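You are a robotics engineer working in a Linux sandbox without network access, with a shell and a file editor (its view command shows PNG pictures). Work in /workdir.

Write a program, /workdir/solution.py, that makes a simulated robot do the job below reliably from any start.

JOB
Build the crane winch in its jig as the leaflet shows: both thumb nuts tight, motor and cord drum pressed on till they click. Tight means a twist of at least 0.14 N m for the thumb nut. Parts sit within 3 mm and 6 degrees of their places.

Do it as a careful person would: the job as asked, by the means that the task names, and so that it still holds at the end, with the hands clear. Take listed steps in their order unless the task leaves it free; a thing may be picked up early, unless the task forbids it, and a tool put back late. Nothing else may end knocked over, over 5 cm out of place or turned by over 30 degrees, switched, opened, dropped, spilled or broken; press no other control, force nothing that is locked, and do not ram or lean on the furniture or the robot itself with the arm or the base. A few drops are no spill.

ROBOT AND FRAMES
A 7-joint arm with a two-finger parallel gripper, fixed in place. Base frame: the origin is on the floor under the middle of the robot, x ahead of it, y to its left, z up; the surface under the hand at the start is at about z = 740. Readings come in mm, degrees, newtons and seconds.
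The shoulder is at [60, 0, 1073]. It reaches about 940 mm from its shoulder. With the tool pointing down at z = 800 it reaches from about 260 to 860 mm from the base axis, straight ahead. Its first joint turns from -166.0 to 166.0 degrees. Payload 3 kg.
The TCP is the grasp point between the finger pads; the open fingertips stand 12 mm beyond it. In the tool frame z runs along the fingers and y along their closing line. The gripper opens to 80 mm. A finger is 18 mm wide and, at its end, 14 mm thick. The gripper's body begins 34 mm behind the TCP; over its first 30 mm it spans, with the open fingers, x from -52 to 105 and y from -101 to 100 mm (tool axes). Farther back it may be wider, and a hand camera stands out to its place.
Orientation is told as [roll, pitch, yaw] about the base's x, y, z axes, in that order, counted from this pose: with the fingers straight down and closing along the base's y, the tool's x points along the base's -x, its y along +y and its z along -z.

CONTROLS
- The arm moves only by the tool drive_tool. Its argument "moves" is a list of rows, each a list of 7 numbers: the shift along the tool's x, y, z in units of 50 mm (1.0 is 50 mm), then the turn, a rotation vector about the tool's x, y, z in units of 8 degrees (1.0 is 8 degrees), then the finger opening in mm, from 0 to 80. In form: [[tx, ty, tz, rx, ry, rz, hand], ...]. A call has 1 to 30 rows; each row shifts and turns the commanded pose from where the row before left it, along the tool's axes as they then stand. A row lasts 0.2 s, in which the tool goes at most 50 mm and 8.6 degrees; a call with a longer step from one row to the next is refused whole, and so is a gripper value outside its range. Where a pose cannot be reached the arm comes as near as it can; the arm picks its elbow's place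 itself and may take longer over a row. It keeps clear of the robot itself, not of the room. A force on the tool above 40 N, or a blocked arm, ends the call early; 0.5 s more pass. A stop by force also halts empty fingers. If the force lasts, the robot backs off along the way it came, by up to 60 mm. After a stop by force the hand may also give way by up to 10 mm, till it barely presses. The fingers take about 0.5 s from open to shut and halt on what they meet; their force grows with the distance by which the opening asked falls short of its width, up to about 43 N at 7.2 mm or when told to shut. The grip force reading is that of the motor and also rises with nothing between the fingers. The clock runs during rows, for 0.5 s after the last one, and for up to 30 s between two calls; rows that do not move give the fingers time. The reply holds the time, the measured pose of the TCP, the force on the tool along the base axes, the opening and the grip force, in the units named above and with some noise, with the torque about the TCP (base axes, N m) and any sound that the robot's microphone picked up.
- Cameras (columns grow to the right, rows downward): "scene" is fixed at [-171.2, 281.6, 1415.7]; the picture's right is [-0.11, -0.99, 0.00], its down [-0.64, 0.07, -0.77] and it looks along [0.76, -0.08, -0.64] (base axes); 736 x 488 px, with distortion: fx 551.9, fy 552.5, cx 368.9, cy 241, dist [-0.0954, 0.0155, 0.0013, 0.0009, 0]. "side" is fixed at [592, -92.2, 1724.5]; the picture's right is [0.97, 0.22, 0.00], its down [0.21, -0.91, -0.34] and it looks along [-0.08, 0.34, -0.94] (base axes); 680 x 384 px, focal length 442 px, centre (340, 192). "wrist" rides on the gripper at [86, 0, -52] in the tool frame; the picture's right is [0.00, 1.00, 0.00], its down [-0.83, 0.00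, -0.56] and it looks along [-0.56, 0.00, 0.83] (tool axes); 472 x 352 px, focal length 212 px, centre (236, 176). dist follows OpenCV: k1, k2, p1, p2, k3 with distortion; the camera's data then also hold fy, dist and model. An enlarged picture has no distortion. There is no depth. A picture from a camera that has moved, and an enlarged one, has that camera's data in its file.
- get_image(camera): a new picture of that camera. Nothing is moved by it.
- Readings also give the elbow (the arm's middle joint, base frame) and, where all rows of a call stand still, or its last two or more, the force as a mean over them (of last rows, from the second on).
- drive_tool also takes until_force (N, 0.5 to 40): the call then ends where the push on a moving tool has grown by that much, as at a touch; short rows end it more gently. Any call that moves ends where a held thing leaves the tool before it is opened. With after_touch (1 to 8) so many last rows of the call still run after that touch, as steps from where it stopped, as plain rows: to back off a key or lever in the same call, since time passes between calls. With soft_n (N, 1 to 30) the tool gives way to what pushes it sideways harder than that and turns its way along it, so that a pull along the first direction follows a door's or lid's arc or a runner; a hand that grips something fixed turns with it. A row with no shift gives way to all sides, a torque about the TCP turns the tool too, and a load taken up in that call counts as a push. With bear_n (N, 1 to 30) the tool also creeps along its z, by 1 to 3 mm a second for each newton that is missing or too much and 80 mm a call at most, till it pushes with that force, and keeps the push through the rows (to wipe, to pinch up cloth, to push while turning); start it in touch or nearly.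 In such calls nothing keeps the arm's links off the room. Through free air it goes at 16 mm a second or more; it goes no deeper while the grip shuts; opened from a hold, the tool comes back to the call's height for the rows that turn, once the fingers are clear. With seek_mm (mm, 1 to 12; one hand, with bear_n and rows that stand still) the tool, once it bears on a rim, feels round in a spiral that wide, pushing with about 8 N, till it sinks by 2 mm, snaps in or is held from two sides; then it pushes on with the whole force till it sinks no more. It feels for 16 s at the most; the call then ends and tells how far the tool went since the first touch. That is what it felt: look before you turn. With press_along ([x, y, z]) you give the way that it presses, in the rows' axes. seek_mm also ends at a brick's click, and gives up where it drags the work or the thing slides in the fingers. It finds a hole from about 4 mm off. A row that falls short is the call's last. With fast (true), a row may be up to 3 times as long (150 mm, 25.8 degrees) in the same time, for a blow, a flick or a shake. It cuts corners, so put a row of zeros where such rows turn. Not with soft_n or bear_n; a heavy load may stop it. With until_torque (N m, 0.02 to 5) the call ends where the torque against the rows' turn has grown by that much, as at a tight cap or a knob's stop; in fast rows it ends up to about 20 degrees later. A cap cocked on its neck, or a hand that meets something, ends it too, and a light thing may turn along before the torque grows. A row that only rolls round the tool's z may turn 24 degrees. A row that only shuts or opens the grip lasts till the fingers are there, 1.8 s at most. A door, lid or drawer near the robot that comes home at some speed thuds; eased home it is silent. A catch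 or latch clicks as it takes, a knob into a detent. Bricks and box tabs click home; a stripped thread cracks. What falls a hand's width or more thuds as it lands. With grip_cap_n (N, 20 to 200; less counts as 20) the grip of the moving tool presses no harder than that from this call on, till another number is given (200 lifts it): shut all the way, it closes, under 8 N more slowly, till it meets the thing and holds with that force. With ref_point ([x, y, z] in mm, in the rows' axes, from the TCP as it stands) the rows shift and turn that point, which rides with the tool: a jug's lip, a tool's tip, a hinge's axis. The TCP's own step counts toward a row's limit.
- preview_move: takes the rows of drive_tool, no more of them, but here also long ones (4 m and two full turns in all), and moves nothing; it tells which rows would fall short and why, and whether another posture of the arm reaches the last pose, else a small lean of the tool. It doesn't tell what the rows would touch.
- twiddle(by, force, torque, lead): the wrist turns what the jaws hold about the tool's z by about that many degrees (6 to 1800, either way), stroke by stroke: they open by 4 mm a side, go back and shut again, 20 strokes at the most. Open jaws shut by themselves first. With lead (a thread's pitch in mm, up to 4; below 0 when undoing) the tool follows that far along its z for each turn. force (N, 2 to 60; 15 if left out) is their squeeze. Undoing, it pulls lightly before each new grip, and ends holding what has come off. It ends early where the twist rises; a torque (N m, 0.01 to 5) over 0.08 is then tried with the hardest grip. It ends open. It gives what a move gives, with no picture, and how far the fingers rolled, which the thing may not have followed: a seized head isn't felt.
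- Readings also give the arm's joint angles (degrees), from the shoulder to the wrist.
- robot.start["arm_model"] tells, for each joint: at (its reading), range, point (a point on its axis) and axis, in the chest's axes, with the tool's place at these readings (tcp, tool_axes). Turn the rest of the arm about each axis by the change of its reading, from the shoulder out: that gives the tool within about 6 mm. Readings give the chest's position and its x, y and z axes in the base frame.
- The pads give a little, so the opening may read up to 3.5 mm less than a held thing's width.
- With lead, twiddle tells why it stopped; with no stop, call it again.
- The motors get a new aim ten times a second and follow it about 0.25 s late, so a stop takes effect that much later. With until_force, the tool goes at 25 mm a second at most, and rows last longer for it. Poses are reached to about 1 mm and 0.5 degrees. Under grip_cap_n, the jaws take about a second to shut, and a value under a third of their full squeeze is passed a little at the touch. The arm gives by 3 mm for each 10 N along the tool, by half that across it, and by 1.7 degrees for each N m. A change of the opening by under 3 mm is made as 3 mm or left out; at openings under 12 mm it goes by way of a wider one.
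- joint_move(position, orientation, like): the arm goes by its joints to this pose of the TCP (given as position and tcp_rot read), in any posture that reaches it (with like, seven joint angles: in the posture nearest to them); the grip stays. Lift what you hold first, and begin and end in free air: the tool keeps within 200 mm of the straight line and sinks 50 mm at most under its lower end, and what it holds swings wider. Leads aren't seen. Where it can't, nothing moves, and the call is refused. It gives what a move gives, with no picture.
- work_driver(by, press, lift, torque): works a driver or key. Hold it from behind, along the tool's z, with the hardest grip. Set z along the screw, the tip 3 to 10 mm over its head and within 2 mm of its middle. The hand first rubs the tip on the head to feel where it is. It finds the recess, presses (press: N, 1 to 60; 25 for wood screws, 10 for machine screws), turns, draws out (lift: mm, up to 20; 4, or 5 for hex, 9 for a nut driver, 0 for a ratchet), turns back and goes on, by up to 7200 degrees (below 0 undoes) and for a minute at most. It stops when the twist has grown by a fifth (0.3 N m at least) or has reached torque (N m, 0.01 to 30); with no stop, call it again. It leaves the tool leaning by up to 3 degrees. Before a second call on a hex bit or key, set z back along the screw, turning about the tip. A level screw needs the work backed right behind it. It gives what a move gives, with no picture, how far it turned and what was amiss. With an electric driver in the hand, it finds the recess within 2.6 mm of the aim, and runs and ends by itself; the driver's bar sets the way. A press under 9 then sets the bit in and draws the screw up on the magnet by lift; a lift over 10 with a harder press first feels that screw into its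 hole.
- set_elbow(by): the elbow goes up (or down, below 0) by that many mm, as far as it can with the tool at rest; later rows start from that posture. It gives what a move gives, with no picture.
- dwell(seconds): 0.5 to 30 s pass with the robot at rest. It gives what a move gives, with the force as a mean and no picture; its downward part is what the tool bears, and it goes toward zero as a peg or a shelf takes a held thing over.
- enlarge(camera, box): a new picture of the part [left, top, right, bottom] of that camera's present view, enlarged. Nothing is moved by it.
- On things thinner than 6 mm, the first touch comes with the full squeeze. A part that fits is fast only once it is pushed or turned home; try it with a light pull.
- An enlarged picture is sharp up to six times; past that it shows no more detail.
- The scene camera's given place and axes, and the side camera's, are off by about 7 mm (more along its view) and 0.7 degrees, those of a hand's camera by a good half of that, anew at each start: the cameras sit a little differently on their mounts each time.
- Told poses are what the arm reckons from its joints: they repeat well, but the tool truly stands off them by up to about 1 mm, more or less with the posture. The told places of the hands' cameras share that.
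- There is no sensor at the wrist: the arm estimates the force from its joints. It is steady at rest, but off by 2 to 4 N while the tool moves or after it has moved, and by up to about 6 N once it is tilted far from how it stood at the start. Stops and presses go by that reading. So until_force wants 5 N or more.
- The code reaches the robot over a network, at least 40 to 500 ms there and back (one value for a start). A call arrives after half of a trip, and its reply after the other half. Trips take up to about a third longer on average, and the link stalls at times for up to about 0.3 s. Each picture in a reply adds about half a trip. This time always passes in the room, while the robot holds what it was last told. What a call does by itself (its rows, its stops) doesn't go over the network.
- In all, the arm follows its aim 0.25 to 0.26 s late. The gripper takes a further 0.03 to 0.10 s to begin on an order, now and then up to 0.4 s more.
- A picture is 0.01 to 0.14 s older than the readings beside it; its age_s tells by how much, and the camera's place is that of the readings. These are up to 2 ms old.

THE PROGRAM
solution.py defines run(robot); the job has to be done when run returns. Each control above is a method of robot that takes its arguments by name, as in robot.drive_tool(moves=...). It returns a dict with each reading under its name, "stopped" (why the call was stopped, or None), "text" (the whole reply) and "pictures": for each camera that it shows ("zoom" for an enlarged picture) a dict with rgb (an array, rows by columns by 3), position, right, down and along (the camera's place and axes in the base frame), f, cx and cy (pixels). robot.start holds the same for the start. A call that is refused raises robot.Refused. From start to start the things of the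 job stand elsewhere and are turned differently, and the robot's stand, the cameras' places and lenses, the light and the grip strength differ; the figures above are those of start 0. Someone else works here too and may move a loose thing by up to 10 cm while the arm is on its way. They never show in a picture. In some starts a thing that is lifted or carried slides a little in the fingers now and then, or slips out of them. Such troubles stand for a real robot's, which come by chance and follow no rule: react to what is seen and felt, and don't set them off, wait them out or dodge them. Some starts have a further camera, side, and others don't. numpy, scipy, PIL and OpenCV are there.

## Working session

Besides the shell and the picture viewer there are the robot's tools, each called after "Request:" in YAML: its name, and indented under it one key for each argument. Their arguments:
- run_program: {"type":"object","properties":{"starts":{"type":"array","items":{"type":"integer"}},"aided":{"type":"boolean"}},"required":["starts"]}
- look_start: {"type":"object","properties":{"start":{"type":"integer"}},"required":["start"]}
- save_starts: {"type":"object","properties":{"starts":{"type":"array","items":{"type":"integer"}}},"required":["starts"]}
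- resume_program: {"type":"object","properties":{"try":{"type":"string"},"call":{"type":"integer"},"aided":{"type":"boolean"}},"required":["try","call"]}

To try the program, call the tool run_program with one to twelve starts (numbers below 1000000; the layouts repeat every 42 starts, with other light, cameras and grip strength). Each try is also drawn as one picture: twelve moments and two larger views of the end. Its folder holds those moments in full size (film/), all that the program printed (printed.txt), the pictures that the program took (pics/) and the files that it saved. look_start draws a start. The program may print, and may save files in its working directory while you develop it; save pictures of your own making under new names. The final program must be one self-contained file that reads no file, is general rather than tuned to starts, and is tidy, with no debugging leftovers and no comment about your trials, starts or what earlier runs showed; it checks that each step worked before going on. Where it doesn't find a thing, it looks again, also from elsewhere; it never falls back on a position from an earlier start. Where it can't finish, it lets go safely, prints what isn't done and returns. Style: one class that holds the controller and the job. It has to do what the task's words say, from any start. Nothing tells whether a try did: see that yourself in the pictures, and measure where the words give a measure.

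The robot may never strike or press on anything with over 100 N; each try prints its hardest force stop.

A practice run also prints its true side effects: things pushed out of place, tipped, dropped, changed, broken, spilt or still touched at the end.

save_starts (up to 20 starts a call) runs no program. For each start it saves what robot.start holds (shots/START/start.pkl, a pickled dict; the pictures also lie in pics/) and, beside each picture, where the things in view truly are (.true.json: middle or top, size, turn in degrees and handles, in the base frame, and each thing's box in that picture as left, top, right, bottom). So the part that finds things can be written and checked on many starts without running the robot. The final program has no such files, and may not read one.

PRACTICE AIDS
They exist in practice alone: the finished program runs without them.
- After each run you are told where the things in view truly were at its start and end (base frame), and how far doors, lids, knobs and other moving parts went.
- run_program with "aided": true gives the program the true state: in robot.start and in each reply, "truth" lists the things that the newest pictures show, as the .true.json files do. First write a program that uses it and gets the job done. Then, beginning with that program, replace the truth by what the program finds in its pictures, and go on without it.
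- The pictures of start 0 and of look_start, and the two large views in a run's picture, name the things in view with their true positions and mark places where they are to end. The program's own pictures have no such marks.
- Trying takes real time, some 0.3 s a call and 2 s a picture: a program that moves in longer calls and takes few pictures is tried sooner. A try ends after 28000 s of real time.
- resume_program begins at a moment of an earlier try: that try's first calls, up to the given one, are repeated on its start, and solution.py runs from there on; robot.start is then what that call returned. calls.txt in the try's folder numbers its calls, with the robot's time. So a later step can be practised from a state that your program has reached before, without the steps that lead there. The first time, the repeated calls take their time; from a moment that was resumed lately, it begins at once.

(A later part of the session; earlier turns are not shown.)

```bash
cd /workdir && wc -l src/*.py && cat src/a_geo.py src/b_parts.py
```

```text
  190 src/a_geo.py
  137 src/b_parts.py
  173 src/c_arm.py
  186 src/d_vision.py
  269 src/e_survey.py
  222 src/f_handle.py
  159 src/g_seat.py
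   48 src/h_job.py
    3 src/z_run.py
 1387 total
"""Builds the crane winch in its jig.

Parts are spotted by colour, measured by fitting their edges in the wrist camera's pictures,
and set in place by touch. Lengths are in mm, angles in degrees, poses are 4 x 4 matrices.
The hand's frame has its origin at the TCP, z up the fingers and y along their closing line;
the wrist camera looks along its x.
"""
from collections import namedtuple
from contextlib import suppress
from itertools import product

import cv2
import numpy as np
from numpy.linalg import inv, norm
from scipy.optimize import least_squares
from scipy.spatial.transform import Rotation

Box = namedtuple("Box", "x0 x1 y0 y1 z0 z1 edges", defaults=["tbv"])
Rod = namedtuple("Rod", "x y r z0 z1 edges teeth tip flat", defaults=["tbv", 0, 0, 99])
Picture = namedtuple("Picture", "camera f centre image hand width")
Grip = namedtuple("Grip", "x z yaws width cost", defaults=[0])


def twist(v):
    """The pose made of a shift v[:3] and a rotation vector v[3:]."""
    pose = np.eye(4)
    pose[:3, :3] = Rotation.from_rotvec(np.radians(v[3:6])).as_matrix()
    pose[:3, 3] = v[:3]
    return pose


def untwist(pose):
    return np.r_[pose[:3, 3], np.degrees(Rotation.from_matrix(pose[:3, :3]).as_rotvec())]


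def frame(x=0.0, y=0.0, z=0.0, yaw=0.0):
    return twist([x, y, z, 0.0, 0.0, yaw])


def lean(pitch, roll=0.0):
    return twist([0.0, 0.0, 0.0, roll, pitch, 0.0])


def raised(pose, by):
    return frame(z=by) @ pose


def apply(pose, points):
    return np.asarray(points, float) @ pose[:3, :3].T + pose[:3, 3]


def wrap(angle):
    return (angle + 180) % 360 - 180


def yaw_of(pose):
    return np.degrees(np.arctan2(pose[1, 0] - pose[0, 1], pose[0, 0] + pose[1, 1]))


def tilt_of(pose):
    return np.degrees(np.arccos(np.clip(pose[2, 2], -1, 1)))


def octant(normals):
    """For each normal the nearest of eight directions in a half turn."""
    return np.round(np.arctan2(normals[:, 1], normals[:, 0]) * 8 / np.pi).astype(int) % 8


def grid(reach, height, step):
    """The points of a block about the origin."""
    return np.array(list(product(*(np.arange(-(r // step), r // step + 1) * step for r in (reach, reach, height)))))


def ring(x, y, r, z):
    return Rod(x, y, r, z, z, "t")


def bore(r, z0, z1):
    return [ring(0, 0, r, z0), ring(0, 0, r, z1)]


def outline(shape, step, eye=None):
    """Points and directions along the top (t), bottom (b) and upright (v) edges of a shape."""
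    points, along = [], []

    def line(a, b):
        a, b = np.array(a, float), np.array(b, float)
        length = norm(b - a)
        trim = min(0.2, 2.0 / length)
        s = np.linspace(trim, 1 - trim, int(min(length / step, 40)) + 2)
        points.append(a + s[:, None] * (b - a))
        along.append(np.tile((b - a) / length, (len(s), 1)))

    for s in shape:
        levels = [z for z, key in ((s.z1, "t"), (s.z0, "b")) if key in s.edges or eye is None]
        if isinstance(s, Box):
            corners = [(s.x0, s.y0), (s.x1, s.y0), (s.x1, s.y1), (s.x0, s.y1)]
            for a, b in zip(corners, corners[1:] + corners[:1]):
                for z in levels:
                    line((*a, z), (*b, z))
                if "v" in s.edges:
                    line((*a, s.z0), (*a, s.z1))
            continue
        if s.teeth:
            a = (np.arange(s.teeth)[:, None] + (-0.14, 0.14, 0.33, 0.67)).ravel() * 2 * np.pi / s.teeth
            r = np.tile((s.tip, s.tip, s.r, s.r), s.teeth)
            for z, every in ((s.z1, 1), (s.z0, 4)):
                corners = np.c_[s.x + r * np.cos(a), s.y + r * np.sin(a), np.full(len(a), z)]
                sides = (np.roll(corners, -1, 0) - corners)[::every]
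                points.append(corners[::every] + sides / 2)
                along.append(sides / norm(sides, axis=1, keepdims=True))
            continue
        a = np.linspace(0, 2 * np.pi, int(np.clip(2 * np.pi * s.r / step, 12, 120)), endpoint=False)
        y = np.clip(s.r * np.sin(a), -s.flat, s.flat)
        for z in levels:
            points.append(np.c_[s.x + s.r * np.cos(a), s.y + y, np.full(len(a), z)])
            along.append(np.c_[-np.sin(a), np.cos(a) * (np.abs(y) < s.flat), np.zeros(len(a))])
        if "v" not in s.edges:
            continue
        sides = np.arange(4) * np.pi / 2
        if eye is not None:
            dx, dy = eye[0] - s.x, eye[1] - s.y
            if np.hypot(dx, dy) < 2 * s.r:
                continue
            sides = np.arctan2(dy, dx) + np.array([-1, 1]) * np.arccos(s.r / np.hypot(dx, dy))
        for b in sides:
            y = np.clip(s.r * np.sin(b), -s.flat, s.flat)
            foot = (s.x + np.sign(np.cos(b)) * np.sqrt(max(s.r ** 2 - y ** 2, 0)), s.y + y)
            line((*foot, s.z0), (*foot, s.z1))
    return np.vstack(points), np.vstack(along)


def hidden(shape, eye, points, grow):
    """Tells which points the shape, grown by so many mm, hides from the eye."""
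    ray = eye - points
    ray[np.abs(ray) < 1e-9] = 1e-9
    out = np.zeros(len(points), bool)
    for s in shape:
        if s.z1 == s.z0:
            continue
        slabs = [(2, s.z0, s.z1)]
        near, far = np.zeros(len(points)), np.ones(len(points))
        if isinstance(s, Box):
            slabs += [(0, s.x0, s.x1), (1, s.y0, s.y1)]
        else:
            slabs.append((1, s.y - s.flat, s.y + s.flat))
            o = points[:, :2] - (s.x, s.y)
            a, b = (ray[:, :2] ** 2).sum(1), (o * ray[:, :2]).sum(1)
            root = np.sqrt(np.maximum(b * b - a * ((o ** 2).sum(1) - (s.r + grow) ** 2), 0))
            near, far = np.maximum(near, (-b - root) / a), np.minimum(far, (-b + root) / a)
        for k, low, high in slabs:
            t0, t1 = (low - grow - points[:, k]) / ray[:, k], (high + grow - points[:, k]) / ray[:, k]
            near, far = np.maximum(near, np.minimum(t0, t1)), np.minimum(far, np.maximum(t0, t1))
        out |= near < far
    return out


def distance(shape, points):
    """How far the nearest point is from the shape; below zero where it is inside."""
    nearest = np.inf
    for s in shape:
        up = np.abs(points[:, 2] - (s.z0 + s.z1) / 2) - (s.z1 - s.z0) / 2
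        if isinstance(s, Box):
            out = np.c_[np.abs(points[:, 0] - (s.x0 + s.x1) / 2) - (s.x1 - s.x0) / 2,
                        np.abs(points[:, 1] - (s.y0 + s.y1) / 2) - (s.y1 - s.y0) / 2, up]
        else:
            out = np.c_[np.hypot(points[:, 0] - s.x, points[:, 1] - s.y) - s.r, up]
        gaps = norm(np.maximum(out, 0), axis=1) + np.minimum(out.max(1), 0)
        nearest = min(nearest, gaps.min(initial=np.inf))
    return nearest


def mirrored(*boxes):
    """The boxes and their mirror images across y = 0."""
    return [b for box in boxes for b in (box, box._replace(y0=-box.y1, y1=-box.y0))]


def fingers(width, bulge=0.0):
    half = width / 2
    return mirrored(Box(-9, 9, half - bulge, half + 14.5, -12, 9), Box(-10.5, 10.5, half + 1, half + 27, 8, 40))


def shaft(length):
    return [Rod(0, 0, 2, 0.7, length - 0.7), Rod(0, 0, 1.3, 0, length, "t")]


def gear(teeth, root, tip, z0, z1):
    return [Rod(0, 0, root, z0, z1, "", teeth, tip), Rod(0, 0, 4.5, 0, 19.7), *bore(2.15, 0, 19.7)]


# The hand without its fingers: palm, connector, camera and wrist.
PALM = [Box(-26, 26, -101, 101, 34, 100), Box(22, 52, -22, 22, 42, 100), Box(-110, -74, -20, 20, 40, 90),
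        Box(-90, 0, -25, 25, 60, 100), Rod(0, 0, 60, 100, 330)]
CORNERS = np.array([corner for box in PALM[:3] for corner in product(box[0:2], box[2:4], box[4:5])])
MOUNT = frame(-86.38, 0, 51.0) @ lean(-34.22) @ frame(yaw=90) @ lean(0, 180)
VIEW = np.array([472, 352])
FOCUS = 211.7
SHOULDER = np.array([60.0, 0.0, 1073.0])
UPPER_ARM, FOREARM = 326.6, 392.8
TOOL_AXES = np.array([-1, 1, -1, -1, 1, -1])
TABLE = 740.0

BOSSES = (-20, 4, 30)
STUDS = (-67, 67)
SOCKET = -40.6
SHAPES = {
    "jig": [Box(-99.8, 99.8, -45.8, 45.8, 0, 10, "t"), Box(76.9, 82.3, -20, 20, 10, 17),
            *mirrored(Box(56.2, 72.2, 28.7, 34.1, 10, 17), Box(-72.2, -56.2, 28.7, 34.1, 10, 17),
                      Box(-82.3, -76.9, 8, 24, 10, 17))],
    "tray": [Box(-99.7, 99.7, -47.8, 47.8, 0, 6, "tb"), Rod(68, 27.5, 9.8, 6, 16.4),
             *(Rod(x, 30.5, 5.9, 6, 16.4) for x in (-75, -30, 15))],
    "case": [Box(-76.1, 76.1, -28, 28, 0, 3.2, "b"), Box(-73.6, 73.6, -25.5, 25.5, 0, 3.2, "t"),
             *mirrored(Box(-76.1, 76.1, 25.5, 28, 0, 13, "t")),
             Box(-76.1, -73.6, -28, 28, 0, 13, "t"), Box(73.6, 76.1, -28, 28, 0, 13, "t"),
             Box(-86, -76.1, -6.5, 6.5, 0, 4.2),
             *(s for x in BOSSES for s in (Rod(x, 0, 5.8, 3.2, 11.8), ring(x, 0, 2.1, 11.8))),
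             *(s for x in STUDS for s in (Rod(x, 0, 5.6, 3.2, 32.7), Rod(x, 0, 2.5, 32.7, 45.8, "tv")))],
    "bridge": [Box(-76.1, 76.1, -17.1, 17.1, 0, 3, "tb"), ring(SOCKET, 0, 4.1, 3),
               *mirrored(Box(-26, 10, 14.6, 17.1, 3, 12.3, "tv"), Box(-51.3, -29.9, 8.2, 10, 3, 13, "tb")),
               Box(-53.1, -51.3, -10, 10, 3, 13), Box(-29.9, -28.1, -10, 10, 3, 13),
               *(ring(x, 0, 2.25, 3) for x in BOSSES), *(ring(x, 0, 2.8, 3) for x in STUDS)],
    "left shaft": shaft(35),
    "middle shaft": shaft(35),
    "long shaft": shaft(58),
    "red gear": gear(40, 19.0, 21.05, 3.05, 7.6),
    "green gear": gear(36, 17.0, 19.05, 9.1, 13.6) + [Rod(0, 0, 6.2, 2.6, 9.1, "bv")],
    "white gear": gear(56, 17.5, 18.8, 14.9, 19.45) + [Rod(0, 0, 6.2, 8.6, 14.9, "bv")],
    "left nut": [Rod(0, 0, 6, 0.5, 5.2, "bv"), Rod(0, 0, 9.4, 5.2, 14, "", 24, 10.17), *bore(2.77, 0.5, 14)],
    "motor": [Rod(0, 0, 10, 9.7, 28.7, flat=7.55), Rod(0, 0, 10, 28.7, 33.7, "tv", flat=7.55),
              Box(-6.55, 6.55, -7.55, 7.55, 9.7, 28.7, "v"), Rod(0, 0, 4.9, 33.7, 36, "t"), ring(0, 0, 1, 37.1),
              Rod(0, 0, 3, 0.4, 5.6), Rod(0, 0, 3, 8, 9.7, "b")],
    "spacer": [Rod(0, 0, 7, 0.2, 7.9), *bore(2.25, 0.2, 7.9)],
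    "drum": [Rod(0, 0, 15, 0, 3), Rod(0, 0, 10.7, 3, 16.8, "bv"), Rod(0, 0, 15, 16.8, 20),
             ring(0, 0, 7.1, 20), Rod(0, 0, 5, 20, 24, "t"), ring(0, 0, 2.1, 0)],
}
SHAPES["right nut"] = SHAPES["left nut"]
CLOUDS = {name: outline(shape, 4)[0] for name, shape in SHAPES.items()}
MIDDLES = {name: (cloud.min(0) + cloud.max(0)) / 2 for name, cloud in CLOUDS.items()}
TOOTHLESS = {name: [Rod(s.x, s.y, (s.r + s.tip) / 2, s.z0, s.z1) if getattr(s, "teeth", 0) else s for s in shape]
             for name, shape in SHAPES.items()}
MOTOR_DOT = np.array([0, -7.55, 24.7])
LEAFLET_SLOPE = np.tan(np.radians(28))

# Colours as log(R/G), log(B/G) and log brightness, all relative to the green mat.
MAT_TINT = (-0.22, -0.19)
COLOURS = {"mat": (0, 0, 0), "yellow": (0.5, -1.3, 0.2), "brass": (0.42, -0.66, 0.2), "orange": (0.8, -0.6, 0.1),
           "red": (1.4, 0, -0.2), "green": (-0.7, -0.5, -0.2), "blue": (-0.29, 0.73, -0.2),
           "grey": (0.24, 0.15, 0.3), "black": (0.24, 0.15, -1.07)}

PAINT = {"tray": "black", "case": "yellow", "bridge": "yellow", "red gear": "red", "green gear": "green",
         "left nut": "brass", "right nut": "brass", "spacer": "orange", "drum": "blue"}

# How things look on the mat: half length, half width, height of what is seen.
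LOOKS = {"jig": (100, 46, 8), "tray": (100, 48, 5), "case": (77, 29, 8), "bridge": (76, 17, 3),
         "drum": (15, 15, 15), "spacer": (6, 6, 5), "left nut": (9, 9, 10), "right nut": (9, 9, 10)}

TRAY_SLOTS = {"left shaft": frame(15, 30.5, 6), "middle shaft": frame(-30, 30.5, 6),
              "long shaft": frame(-75, 30.5, 6), "red gear": frame(0, -20, 6), "green gear": frame(65, -20, 6),
              "white gear": frame(-65, -20, 6), "motor": frame(68, 27.5, 8)}

# The steps in the leaflet's order: each part's seat in the case (the case's is in the jig), how far above
# its seat it first meets something, and how far above it may stay under a light push.
SEATS = {"case": (frame(0, 0, 10), 7, 2), "left shaft": (frame(-20, 0, 3.2), 8.6, 2),
         "middle shaft": (frame(4, 0, 3.2), 8.6, 2), "long shaft": (frame(30, 0, 3.2), 8.6, 2),
         "red gear": (frame(30, 0, 11.8), 49.4, 2), "green gear": (frame(4, 0, 11.8), 26.4, 2),
         "white gear": (frame(-20, 0, 11.8), 26.4, 2), "bridge": (frame(0, 0, 32.7), 28.5, 2.5),
         "left nut": (frame(-67, 0, 35.7), 10.1, 7.5), "right nut": (frame(67, 0, 35.7), 10.1, 7.5),
         "motor": (frame(SOCKET, 0, 26.6), 9.8, 6), "spacer": (frame(30, 0, 35.7), 25.5, 2.5),
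         "drum": (frame(30, 0, 45), 16.2, 5)}
STROKE = 200
PITCH = 0.8
# The twists in N m at which a nut's last strokes stop; a weak grip slips before the higher one.
TWISTS = (0.3, 0.3, 0.3, 0.17, 0.17, 0.17)
KEYED = ("case", "bridge", "motor")
PRESSED = ("motor", "drum")
NUTS = ("left nut", "right nut")
SHAFTS = ("left shaft", "middle shaft", "long shaft")
PLATES = ("case", "bridge")
REVERSIBLE = (*SHAFTS, "spacer")
SLENDER = (*SHAFTS, "motor")
PECKS = ((0, 0), (0.9, 0), (-0.9, 0), (0, 0.9), (0, -0.9), (0, 0), (1.9, 0), (-1.9, 0), (1.1, 1.2), (-1.1, -1.2),
         (1.1, -1.2), (-1.1, 1.2), (3, 0), (-3, 0))
AXLES = {"red gear": "long shaft", "green gear": "middle shaft", "white gear": "left shaft", "bridge": "long shaft",
         "spacer": "long shaft", "drum": "long shaft"}

# Grips: where along the part, the fingertips' height over its foot, the hand's yaws, the width held.
ANY_YAW = range(0, 360, 15)
GRIPS = {"case": [Grip(0, 1.8, (0, 180), 56), Grip(-67, 15, ANY_YAW, 11.2, 8), Grip(67, 15, ANY_YAW, 11.2, 8)],
         "left shaft": [Grip(0, 19, ANY_YAW, 4)], "middle shaft": [Grip(0, 19, ANY_YAW, 4)],
         "long shaft": [Grip(0, 36, ANY_YAW, 4)], "red gear": [Grip(0, 9, ANY_YAW, 9)],
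         "green gear": [Grip(0, 3.5, ANY_YAW, 36)], "white gear": [Grip(0, 7, ANY_YAW, 36)],
         "bridge": [Grip(-7, 1.5, (0, 180), 34.2), Grip(SOCKET, 4.5, (90, 270), 25, 8)],
         "left nut": [Grip(0, 2, ANY_YAW, 19.7)], "right nut": [Grip(0, 2, ANY_YAW, 19.7)],
         "motor": [Grip(0, 21, (0, 180), 15.2)], "spacer": [Grip(0, 1.5, ANY_YAW, 14)],
         "drum": [Grip(0, 2, ANY_YAW, 30)]}

# Grips for a part that has tumbled, with the height of the point that the pads take.
TUMBLED_GRIPS = {"case": [Grip(0, 10, (0, 180), 56), *(Grip(x, 27, ANY_YAW, 11.2, 8) for x in STUDS)],
                 "left shaft": [Grip(0, 28, ANY_YAW, 4), Grip(0, 18, ANY_YAW, 4, 8)],
                 "long shaft": [Grip(0, 46, ANY_YAW, 4), Grip(0, 29, ANY_YAW, 4, 8)],
                 "red gear": [Grip(0, 5.3, ANY_YAW, 41)], "green gear": [Grip(0, 11.3, ANY_YAW, 37)],
                 "white gear": [Grip(0, 17.2, ANY_YAW, 37)],
                 "bridge": [Grip(-7, 10, (0, 180), 34.2), Grip(SOCKET, 11, (90, 270), 25, 8)],
                 "left nut": [Grip(0, 9.6, ANY_YAW, 19.7)],
                 "motor": [Grip(0, 29, (0, 180), 15.2), Grip(0, 29, (45, 75, 105, 135, 225, 255, 285, 315), 20, 4)],
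                 "spacer": [Grip(0, 4, ANY_YAW, 14)], "drum": [Grip(0, 10, ANY_YAW, 30)]}
TUMBLED_GRIPS.update({"middle shaft": TUMBLED_GRIPS["left shaft"], "right nut": TUMBLED_GRIPS["left nut"]})
# How far the hand may pitch with its fingertips at the table.
PITCH_RANGE = (-25.5, 45.5)
# How a part may lie in the fingers: as it was taken, slid down, pushed aside, slid far down. Each has the share of
# found edges under which it is tried, its handicap, how far the part has sunk, and the spread about that.
HOLDS = ((1.0, 0, 0, (0.3, 0.7, 0.7, 1, 0.4, 1.5)), (0.8, 0.1, 0, (0.05, 0.7, 3, 1, 6, 2)),
         (0.8, 0.15, 0, (1.5, 0.7, 0.3, 1, 3, 2)), (0.55, 0.15, 13, (1, 0.7, 4, 1, 6, 2)))


def attitudes(name):
    """The ways in which a dropped part may have come to rest."""
    if name in PLATES:
        tilts = ((0, 0), (9, 0), (-9, 0), (0, 17), (0, -17))
        return [frame(yaw=yaw) @ lean(*tilt) for yaw in range(0, 360, 5) for tilt in tilts]
    step = 9 if name in SHAFTS else 15
    return [frame(yaw=yaw) @ lean(tilt) @ frame(yaw=spin)
            for tilt in range(0, 91 if name in REVERSIBLE else 181, step)
            for yaw in np.linspace(0, 360, int(360 * np.sin(np.radians(tilt)) / step) + 1, endpoint=False)
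            for spin in (range(0, 180, 45) if name == "motor" else [0])]
```

```bash
cd /workdir && cat src/c_arm.py src/d_vision.py
```

```text
class WinchBuilder:
    def __init__(self, robot):
        self.robot = robot
        self.random = np.random.default_rng(0)
        self.mount_error = np.eye(4)
        self.floor = frame(z=TABLE)
        self.leaflet = np.zeros((0, 3))
        self.pose = {}
        self.on_tray = list(TRAY_SLOTS)
        self.built = []
        self.astray = set()
        self.held = None
        self.taken = self.in_hand = np.eye(4)
        self.opening = 80.0
        self.grip_width = 0.0
        self.clicked = False
        self.read(robot.start)
        self.aim = self.hand

    # ------------------------------------------------------------------ the arm

    def read(self, reply):
        self.hand = frame(*reply["position"])
        self.hand[:3, :3] = Rotation.from_euler("xyz", reply["tcp_rot"], degrees=True).as_matrix()
        self.width = reply["width"]
        self.joints = reply["joint angles"]
        self.clicked |= any(sound in str(reply.get("heard")) for sound in ("click", "snap"))
        return reply

    @staticmethod
    def azimuth(hand):
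        return np.degrees(np.arctan2(hand[1, 3] - SHOULDER[1], hand[0, 3] - SHOULDER[0]))

    def wrist(self, hand):
        """The last joint's angle from the middle of its range."""
        return wrap(self.azimuth(hand) - yaw_of(hand) + 45)

    @staticmethod
    def contortion(hand, joint):
        """How far the forearm and the hand must roll for a steep pose, with the wrist joint there and the elbow up."""
        stretch, side = norm(joint), np.array([-joint[1], joint[0], 0]) / norm(joint[:2])
        bend = np.arccos((stretch ** 2 + FOREARM ** 2 - UPPER_ARM ** 2) / (2 * stretch * FOREARM)) + np.radians(12)
        hinge = np.cross(hand[:3, 2], joint * np.cos(bend) + np.cross(side, joint) * np.sin(bend)) / stretch
        forearm = np.degrees(np.arctan2(norm(np.cross(hinge, side)), hinge @ side - 0.1))
        return max(forearm, abs(wrap(45 - np.degrees(np.arctan2(*hinge @ hand[:3, :2])))))

    def strain(self, hand):
        """The cost of a pose for the arm: small where it is easy, infinite where it is out of reach."""
        flange = apply(hand, (0, 0, 207)) - SHOULDER
        out = flange - hand[:3, 2] * (flange @ hand[:3, 2])
        joint = flange - 88 * out / norm(out)
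        stretch, turn = norm(joint), abs(self.wrist(hand))
        if stretch > 710 or norm(flange[:2]) < 215:
            return np.inf
        if tilt_of(hand) > 22:
            turn = max(turn, self.contortion(hand, joint))
        if turn > 142:
            return np.inf
        return (max(stretch - 675, 215 - stretch, 0) / 15) ** 2 + (max(turn - 110, 0) / 20) ** 2

    def line(self, start, goal, step):
        """Poses from start to goal, turning the way that keeps the wrist within its range."""
        turn = wrap(self.azimuth(goal) - self.azimuth(start)) - self.wrist(goal) + self.wrist(start)
        first, last = (untwist(frame(yaw=-yaw_of(start) - t) @ p)[3:] for t, p in ((0, start), (turn, goal)))
        shift = goal[:3, 3] - start[:3, 3]
        count = int(max(1, np.ceil(norm(shift) / step), np.ceil((abs(turn) + norm(last - first)) / 8)))
        return [frame(*(start[:3, 3] + k * shift), yaw_of(start) + k * turn)
                @ twist([0, 0, 0, *(first + k * (last - first))]) for k in np.arange(1, count + 1) / count]

    def row(self, motion):
        return [*map(float, motion * TOOL_AXES / (50, 50, 50, 8, 8, 8)), float(self.opening)]

    def run_rows(self, rows, goal, **options):
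        """Runs rows that lead to the goal. Tells whether they got through without a stop."""
        stopped = any(self.read(self.robot.drive_tool(moves=rows[k:k + 30], **options))["stopped"]
                      for k in range(0, len(rows), 30))
        miss = untwist(inv(goal) @ self.hand)
        self.aim = self.hand if stopped or norm(miss[:3]) > 2 or norm(miss[3:]) > 1 else goal
        if self.held and not self.holds():
            raise RuntimeError(f"the {self.held} slipped out of the fingers")
        return not stopped

    def drive(self, *goals, step=40.0, rest=2, **options):
        """Goes through the goals in straight lines. Tells whether it got through without a stop."""
        poses = [self.aim]
        for goal in goals:
            poses += self.line(poses[-1], goal, step)
        poses += poses[-1:] * rest
        return self.run_rows([self.row(untwist(inv(a) @ b)) for a, b in zip(poses, poses[1:])], poses[-1], **options)

    def touch(self, *goals, force=6.0, step=1.5):
        """Goes slowly through the goals. Tells whether it met something."""
        return not self.drive(*goals, step=step, rest=1, until_force=force)

    def settle(self, target, offset, within):
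        """Brings a point of the hand over the target; a short hop frees the joints from their friction."""
        for _ in range(2):
            miss = (target - apply(self.hand, offset))[:2]
            if norm(miss) < within:
                return
            goal = frame(*miss) @ self.aim
            self.drive(raised(goal, 4), goal, step=2)

    def set_fingers(self, opening):
        self.opening = float(np.clip(opening, 0, 80))
        self.drive(rest=3)

    def unwind(self):
        """Where the elbow has swung aside, takes the empty hand high up and puts the arm in its easy posture."""
        if abs(self.joints[2]) < 50:
            return
        heading, height = float(self.azimuth(self.floor)), TABLE + 360
        self.drive(raised(self.aim, height - self.aim[2, 3]))
        place = apply(frame(*SHOULDER[:2], height, heading), (450, 0, 0))
        with suppress(self.robot.Refused):
            self.read(self.robot.joint_move(position=place.tolist(), orientation=[0.0, 0.0, heading + 45],
                                            like=[heading, -20.0, 0.0, 135.0, 0.0, 60.0, -45.0]))
        self.aim = self.hand

    # ------------------------------------------------------------------ keeping clear of things

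    def points_of(self, name):
        return apply(self.pose[name], CLOUDS[name])

    def near(self, point):
        return [name for name in self.pose if norm(self.points_of(name) - point, axis=1).min() < 70]

    def scenery(self, names, but=(), shapes=SHAPES):
        return [(shapes[name], self.pose[name]) for name in names if name not in but and name != self.held]

    def obstacles(self, *but):
        names = [name for name in self.pose if name != self.held and name not in but]
        return np.vstack([self.leaflet, *map(self.points_of, names)])

    def clearance(self, hand, opening, points):
        """The gap between the hand and the points, or between its body and the table."""
        near = points[norm(points[:, :2] - hand[:2, 3], axis=1) < 170 + 5 * tilt_of(hand)]
        return min(distance(PALM + fingers(opening), apply(inv(hand), near)),
                   apply(hand, CORNERS)[:, 2].min() - self.floor[2, 3])

    def blocked(self, hand, opening, name, stroke=0):
        """Tells whether the fingertips, coming down and closing by the stroke, meet anything but the part."""
        across = opening / 2 + np.linspace(-stroke / 2, 14, 7 + int(stroke / 4.5))
        tips = apply(hand, list(product((-9, 0, 9), np.r_[across, -across], [-12])))
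        way = np.vstack([tips + (0, 0, height) for height in (1.2, 4, 7, 10, 15, 20, 30, 40)])
        return way[:, 2].min() < self.floor[2, 3] or any(
            distance(shape, apply(inv(pose), way)) < 0 for shape, pose in self.scenery(self.pose, [name])
            if norm(pose[:3, 3] - hand[:3, 3]) < 170)

    def travel(self, goal):
        """Goes up, across and down, no higher than it takes to pass over everything."""
        points = self.obstacles()
        opening = self.width if self.held else max(self.width, self.opening)

        def clear(hand):
            load = distance(SHAPES[self.held], apply(inv(hand @ self.in_hand), points)) if self.held else np.inf
            return min(self.clearance(hand, opening, points), load) > 9

        height = max(self.aim[2, 3], goal[2, 3])
        route = [raised(self.aim, height - self.aim[2, 3]), raised(goal, height - goal[2, 3])]
        if max(map(tilt_of, route)) > 42 and abs(self.wrist(goal) - self.wrist(self.aim)) > 30:
            route[1:1] = [frame(*np.mean(route, axis=0)[:3, 3], yaw_of(pose)) for pose in route]
        for _ in range(20):
            if all(clear(hand) for a, b in zip(route, route[1:]) for hand in self.line(a, b, 15)):
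                break
            route = [raised(pose, 10) for pose in route]
        ends = [self.aim, *route, goal]
        goals = [b for a, b in zip(ends, ends[1:]) if norm(a - b) > 1e-6]
        arrived = self.drive(*goals, step=25 if self.held else 40)
        if arrived and self.aim is self.hand:
            arrived = self.drive(goal, step=20)
        return arrived and norm(goal[:3, 3] - self.hand[:3, 3]) < 10

    # ------------------------------------------------------------------ pictures

    def picture(self, points=None):
        """A wrist picture, enlarged about these points where some are given."""
        low, size = np.zeros(2), VIEW * 1.0
        if points is not None:
            seen = apply(inv(self.hand @ MOUNT @ self.mount_error), points)
            uv = np.clip(VIEW / 2 + FOCUS * seen[:, :2] / np.maximum(seen[:, 2:], 10), 0, VIEW)
            size = VIEW * np.clip(((np.ptp(uv, axis=0) + 30) / VIEW).max(), 1 / 5, 1)
            low = np.clip((uv.min(0) + uv.max(0) - size) / 2, 0, VIEW - size)
        reply = self.robot.enlarge(camera="wrist", box=[float(v) for v in (*low, *(low + size))])
        return self.develop(reply["pictures"]["zoom"])

    def develop(self, shot):
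        camera = np.eye(4)
        camera[:3, :3] = Rotation.from_matrix(np.c_[shot["right"], shot["down"], shot["along"]]).as_matrix()
        camera[:3, 3] = shot["position"]
        image = cv2.GaussianBlur(shot["rgb"].astype(np.float32), (0, 0), 0.8)
        return Picture(camera, shot["f"], np.array([shot["cx"], shot["cy"]]) - 0.5, image, self.hand, self.width)

    def project(self, picture, points):
        seen = apply(inv(picture.camera @ self.mount_error), points)
        return picture.centre + picture.f * seen[:, :2] / np.maximum(seen[:, 2:], 1)

    # ------------------------------------------------------------------ spotting things by colour

    def labels(self, picture, blanked=()):
        """For each pixel the number of the nearest colour; 255 on the fingers and on blanked things."""
        log = np.log(picture.image + 4)
        tint = np.dstack([log[..., 0] - log[..., 1], log[..., 2] - log[..., 1], log.mean(2)])
        mat = np.array([*MAT_TINT, 0])
        for reach in (0.14, 0.08):
            near = norm(tint[..., :2] - mat[:2], axis=2) < reach
            if near.sum() > 500:
                mat = np.median(tint[near], axis=0)
        gaps = [(((tint - mat - colour) * (1, 1, 0.2)) ** 2).sum(2) for colour in COLOURS.values()]
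        labels = np.argmin(gaps, axis=0).astype(np.uint8)
        blanks = [self.points_of(name) for name in blanked]
        if picture.width is not None:
            blanks += [apply(picture.hand, outline([box], 5)[0]) for box in fingers(picture.width, 4)]
        for points in blanks:
            hull = cv2.convexHull(np.clip(self.project(picture, points), -1e4, 1e4).astype(np.int32))
            cv2.fillConvexPoly(labels, hull, 255)
            cv2.polylines(labels, [hull], True, 255, 3)
        return labels

    def chart(self, picture, labels, plane, cell=2.0, cells=500):
        """The labels as they lie in a plane, in a square of cells about the plane's origin."""
        ticks = (np.arange(cells) - cells / 2) * cell
        grid = np.stack([*np.meshgrid(ticks, ticks), np.zeros((cells, cells))], -1).reshape(-1, 3)
        uv = np.clip(self.project(picture, apply(plane, grid)), -10, 1e4).astype(np.float32)
        return cv2.remap(labels, uv.reshape(cells, cells, 2), None, cv2.INTER_NEAREST, borderValue=255)

    @staticmethod
    def mat_in(chart):
        """The largest patch of the mat's colour."""
        patches = cv2.morphologyEx((chart == 0).astype(np.uint8), cv2.MORPH_OPEN, np.ones((3, 3)))
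        count, numbers, stats, _ = cv2.connectedComponentsWithStats(patches, connectivity=4)
        return numbers == 1 + stats[1:, cv2.CC_STAT_AREA].argmax() if count > 1 else patches > 0

    def spots(self, name, picture, blanked=()):
        """Places where a patch of the thing's colour and size lies on the mat, as (score, pose)."""
        length, breadth, height = LOOKS[name]
        chart = self.chart(picture, self.labels(picture, blanked), raised(self.floor, height))
        match = np.float32(chart == list(COLOURS).index(PAINT.get(name, "grey")))
        inner = match - 0.5 * np.float32(chart == 0)
        outer = np.float32(chart == 0) + 0.6 * np.float32(chart == 255) - match
        gap = 2 + height / 2
        x, y = np.meshgrid(*[2.0 * np.arange(-(length + 30) // 2, (length + 30) // 2 + 1)] * 2)
        yaws = np.arange(0, 180, 4) if length > breadth else [0]
        scores = []
        for yaw in np.radians(yaws):
            u, v = x * np.cos(yaw) + y * np.sin(yaw), y * np.cos(yaw) - x * np.sin(yaw)
            out = np.maximum(abs(u) - length, abs(v) - breadth) if length > breadth else np.hypot(x, y) - length
            body, border = np.float32(out < 0), np.float32((out > gap) & (out < gap + 8))
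            scores.append(cv2.filter2D(inner, -1, body / body.sum()) + cv2.filter2D(outer, -1, border / border.sum()))
        best, turn, found = np.max(scores, axis=0), np.argmax(scores, axis=0), []
        while len(found) < 4 and best.max() > 1.15:
            row, column = np.unravel_index(best.argmax(), best.shape)
            place = frame(2 * column - len(best), 2 * row - len(best), 0, yaws[turn[row, column]])
            found.append((float(best.max()), self.floor @ place))
            cv2.circle(best, (int(column), int(row)), int(length * 0.6 + 4), 0, -1)
        return found

    # ------------------------------------------------------------------ measuring things by their edges

    def edges(self, picture, body, others, pivot):
        """The body's visible edge points: pixels, normals, and how they move with the pivot."""
        camera = picture.camera @ self.mount_error
        eye, points, ahead = camera[:3, 3], [], []
        for shape, pose in body:
            step = 5 * norm(pose[:3, 3] - eye) / picture.f
            p, along = outline(shape, step, apply(inv(pose), eye))
            points.append(apply(pose, p))
            ahead.append(apply(pose, p + 0.01 * along))
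        points, ahead = np.vstack(points), np.vstack(ahead)
        uv = self.project(picture, points)
        tangent = self.project(picture, ahead) - uv
        seen = apply(inv(camera), points)
        scale = picture.f / np.maximum(seen[:, 2], 1)
        size = np.array(picture.image.shape[1::-1])
        keep = (uv > 4).all(1) & (uv < size - 5).all(1) & (norm(tangent, axis=1) > 0.0025 * scale)
        screens = [(*b, -0.05) for b in body] + [(*o, 0.7) for o in others]
        for shape, pose, grow in screens + [(fingers(picture.width, 0 if self.held else 1.5), picture.hand, 0.5)]:
            keep[keep] = ~hidden(shape, apply(inv(pose), eye), apply(inv(pose), points[keep]), grow)
        points, uv, tangent, seen, scale = (a[keep] for a in (points, uv, tangent, seen, scale))
        normal = tangent[:, ::-1] * (-1, 1) / norm(tangent, axis=1, keepdims=True)
        flow = scale[:, None, None] * np.dstack([np.tile(np.eye(2), (len(uv), 1, 1)), -seen[:, :2] / seen[:, 2:]])
        local = flow @ camera[:3, :3].T @ pivot[:3, :3]
        slope = np.dstack([local, np.radians(np.cross(apply(inv(pivot), points)[:, None], local))])
        return uv, normal, slope, scale

    @staticmethod
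    def edge_maps(image):
        """How clearly each pixel lies on an edge, for eight directions of the edge's normal."""
        gx, gy = (cv2.Sobel(image, -1, *order, scale=1 / 8) for order in ((1, 0), (0, 1)))
        xx, xy, yy = (gx * gx).sum(2), (gx * gy).sum(2), (gy * gy).sum(2)
        maps = []
        for a in np.arange(8) * np.pi / 8:
            power = np.float32(xx * np.cos(a) ** 2 + xy * np.sin(2 * a) + yy * np.sin(a) ** 2)
            maps.append(power / (power + 25) * (power / (xx + yy + 1e-3)) ** 3)
        return maps

    def hunt(self, picture, uv, normal, slope, spread):
        """The shift within the spread that lays most edge points on edges, by annealed sampling."""
        chosen = self.random.permutation(len(uv))[:350]
        uv, normal, slope = uv[chosen], normal[chosen], slope[chosen] * spread
        way, maps = octant(normal), self.edge_maps(picture.image)
        travel = np.sqrt((slope ** 2).sum(1).mean(0))
        tries = self.random.normal(size=(3000, 6))
        for blur in np.geomspace(max(travel.max() / 6, 1), 1, 5):
            field = np.array([cv2.GaussianBlur(m, (0, 0), blur) for m in maps])
            last = np.array(field.shape)[:0:-1, None] - 1
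            at = np.clip(np.rint(uv[..., None] + slope @ tries.T), 0, last).astype(np.int16)
            scores = field[way[:, None], at[:, 1], at[:, 0]].mean(0) * (1 - 0.004 * (tries ** 2).sum(1))
            best = tries[np.argsort(-scores)[:100]]
            jitter = np.minimum(1.2 * blur / np.maximum(travel, 1e-6), 0.7)
            tries = np.vstack([best, np.repeat(best, 14, 0) + jitter * self.random.normal(size=(1400, 6))])
        return best[0] * spread

    @staticmethod
    def nearest_edges(image, uv, normal, reach):
        """For each point the offset along its normal to the likeliest edge, and that edge's clarity."""
        steps = np.arange(-np.ceil(reach) - 2, np.ceil(reach) + 2.1, 0.5)
        profile = 0
        for aside in (-1.5, 0, 1.5):
            at = (uv + aside * normal[:, ::-1] * (1, -1))[:, None] + steps[:, None] * normal[:, None]
            profile += cv2.remap(image, np.float32(at), None, cv2.INTER_CUBIC, borderMode=cv2.BORDER_REPLICATE)
        slope = norm(profile[:, 2:] - profile[:, :-2], axis=2) / 3
        left, middle, right, steps = slope[:, :-2], slope[:, 1:-1], slope[:, 2:], steps[2:-2]
        merit = (middle > left) * (middle >= right) * np.sqrt(middle) * np.exp(-(steps / reach) ** 2)
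        at = np.arange(len(uv)), merit.argmax(1)
        offset = steps[at[1]] + 0.25 * (left - right)[at] / np.minimum((left - 2 * middle + right)[at], -1e-6)
        return np.where(merit[at] > 0, offset, 0), (merit[at] > 0) * middle[at] ** 2 / (middle[at] ** 2 + 25)

    def fit(self, body, pictures, spread, pivot, others=()):
        """Lays a body, a list of (shape, pose), on its edges in the pictures.

        It may shift along and turn about the pivot's axes by about the spread.
        Returns the motion and the share of its edges that were found.
        """
        spread = np.maximum(spread, 1e-4)
        shift, motion, support = np.zeros(6), np.eye(4), 0.0
        for reach in (None, 3, 3, 2, 1.5):
            moved = [(shape, motion @ pose) for shape, pose in body]
            views = [(p, *self.edges(p, moved, others, motion @ pivot)) for p in pictures]
            views = [view for view in views if len(view[1]) >= 12]
            if not views:
                return np.eye(4), 0.0
            if reach is None:
                shift = self.hunt(*views[-1][:4], spread)
            else:
                rows = [(np.einsum("ni,nij->nj", normal, slope), min(1, 30 / len(uv)) / (0.09 + (0.12 * scale) ** 2),
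                         *self.nearest_edges(p.image, uv, normal, reach)) for p, uv, normal, slope, scale in views]
                slope, trust, offset, clarity = map(np.concatenate, zip(*rows))
                step = np.zeros(6)
                for _ in range(6):
                    agree = clarity / (1 + ((offset - slope @ step) / (0.5 * reach)) ** 2) ** 2
                    weighted = slope.T * trust * agree
                    step = np.linalg.solve(weighted @ slope + np.diag(spread ** -2),
                                           weighted @ offset - shift / spread ** 2)
                shift = shift + step
                support = float((clarity * (np.abs(offset - slope @ step) < 1)).mean())
            motion = pivot @ twist(shift) @ inv(pivot)
        return motion, support
```

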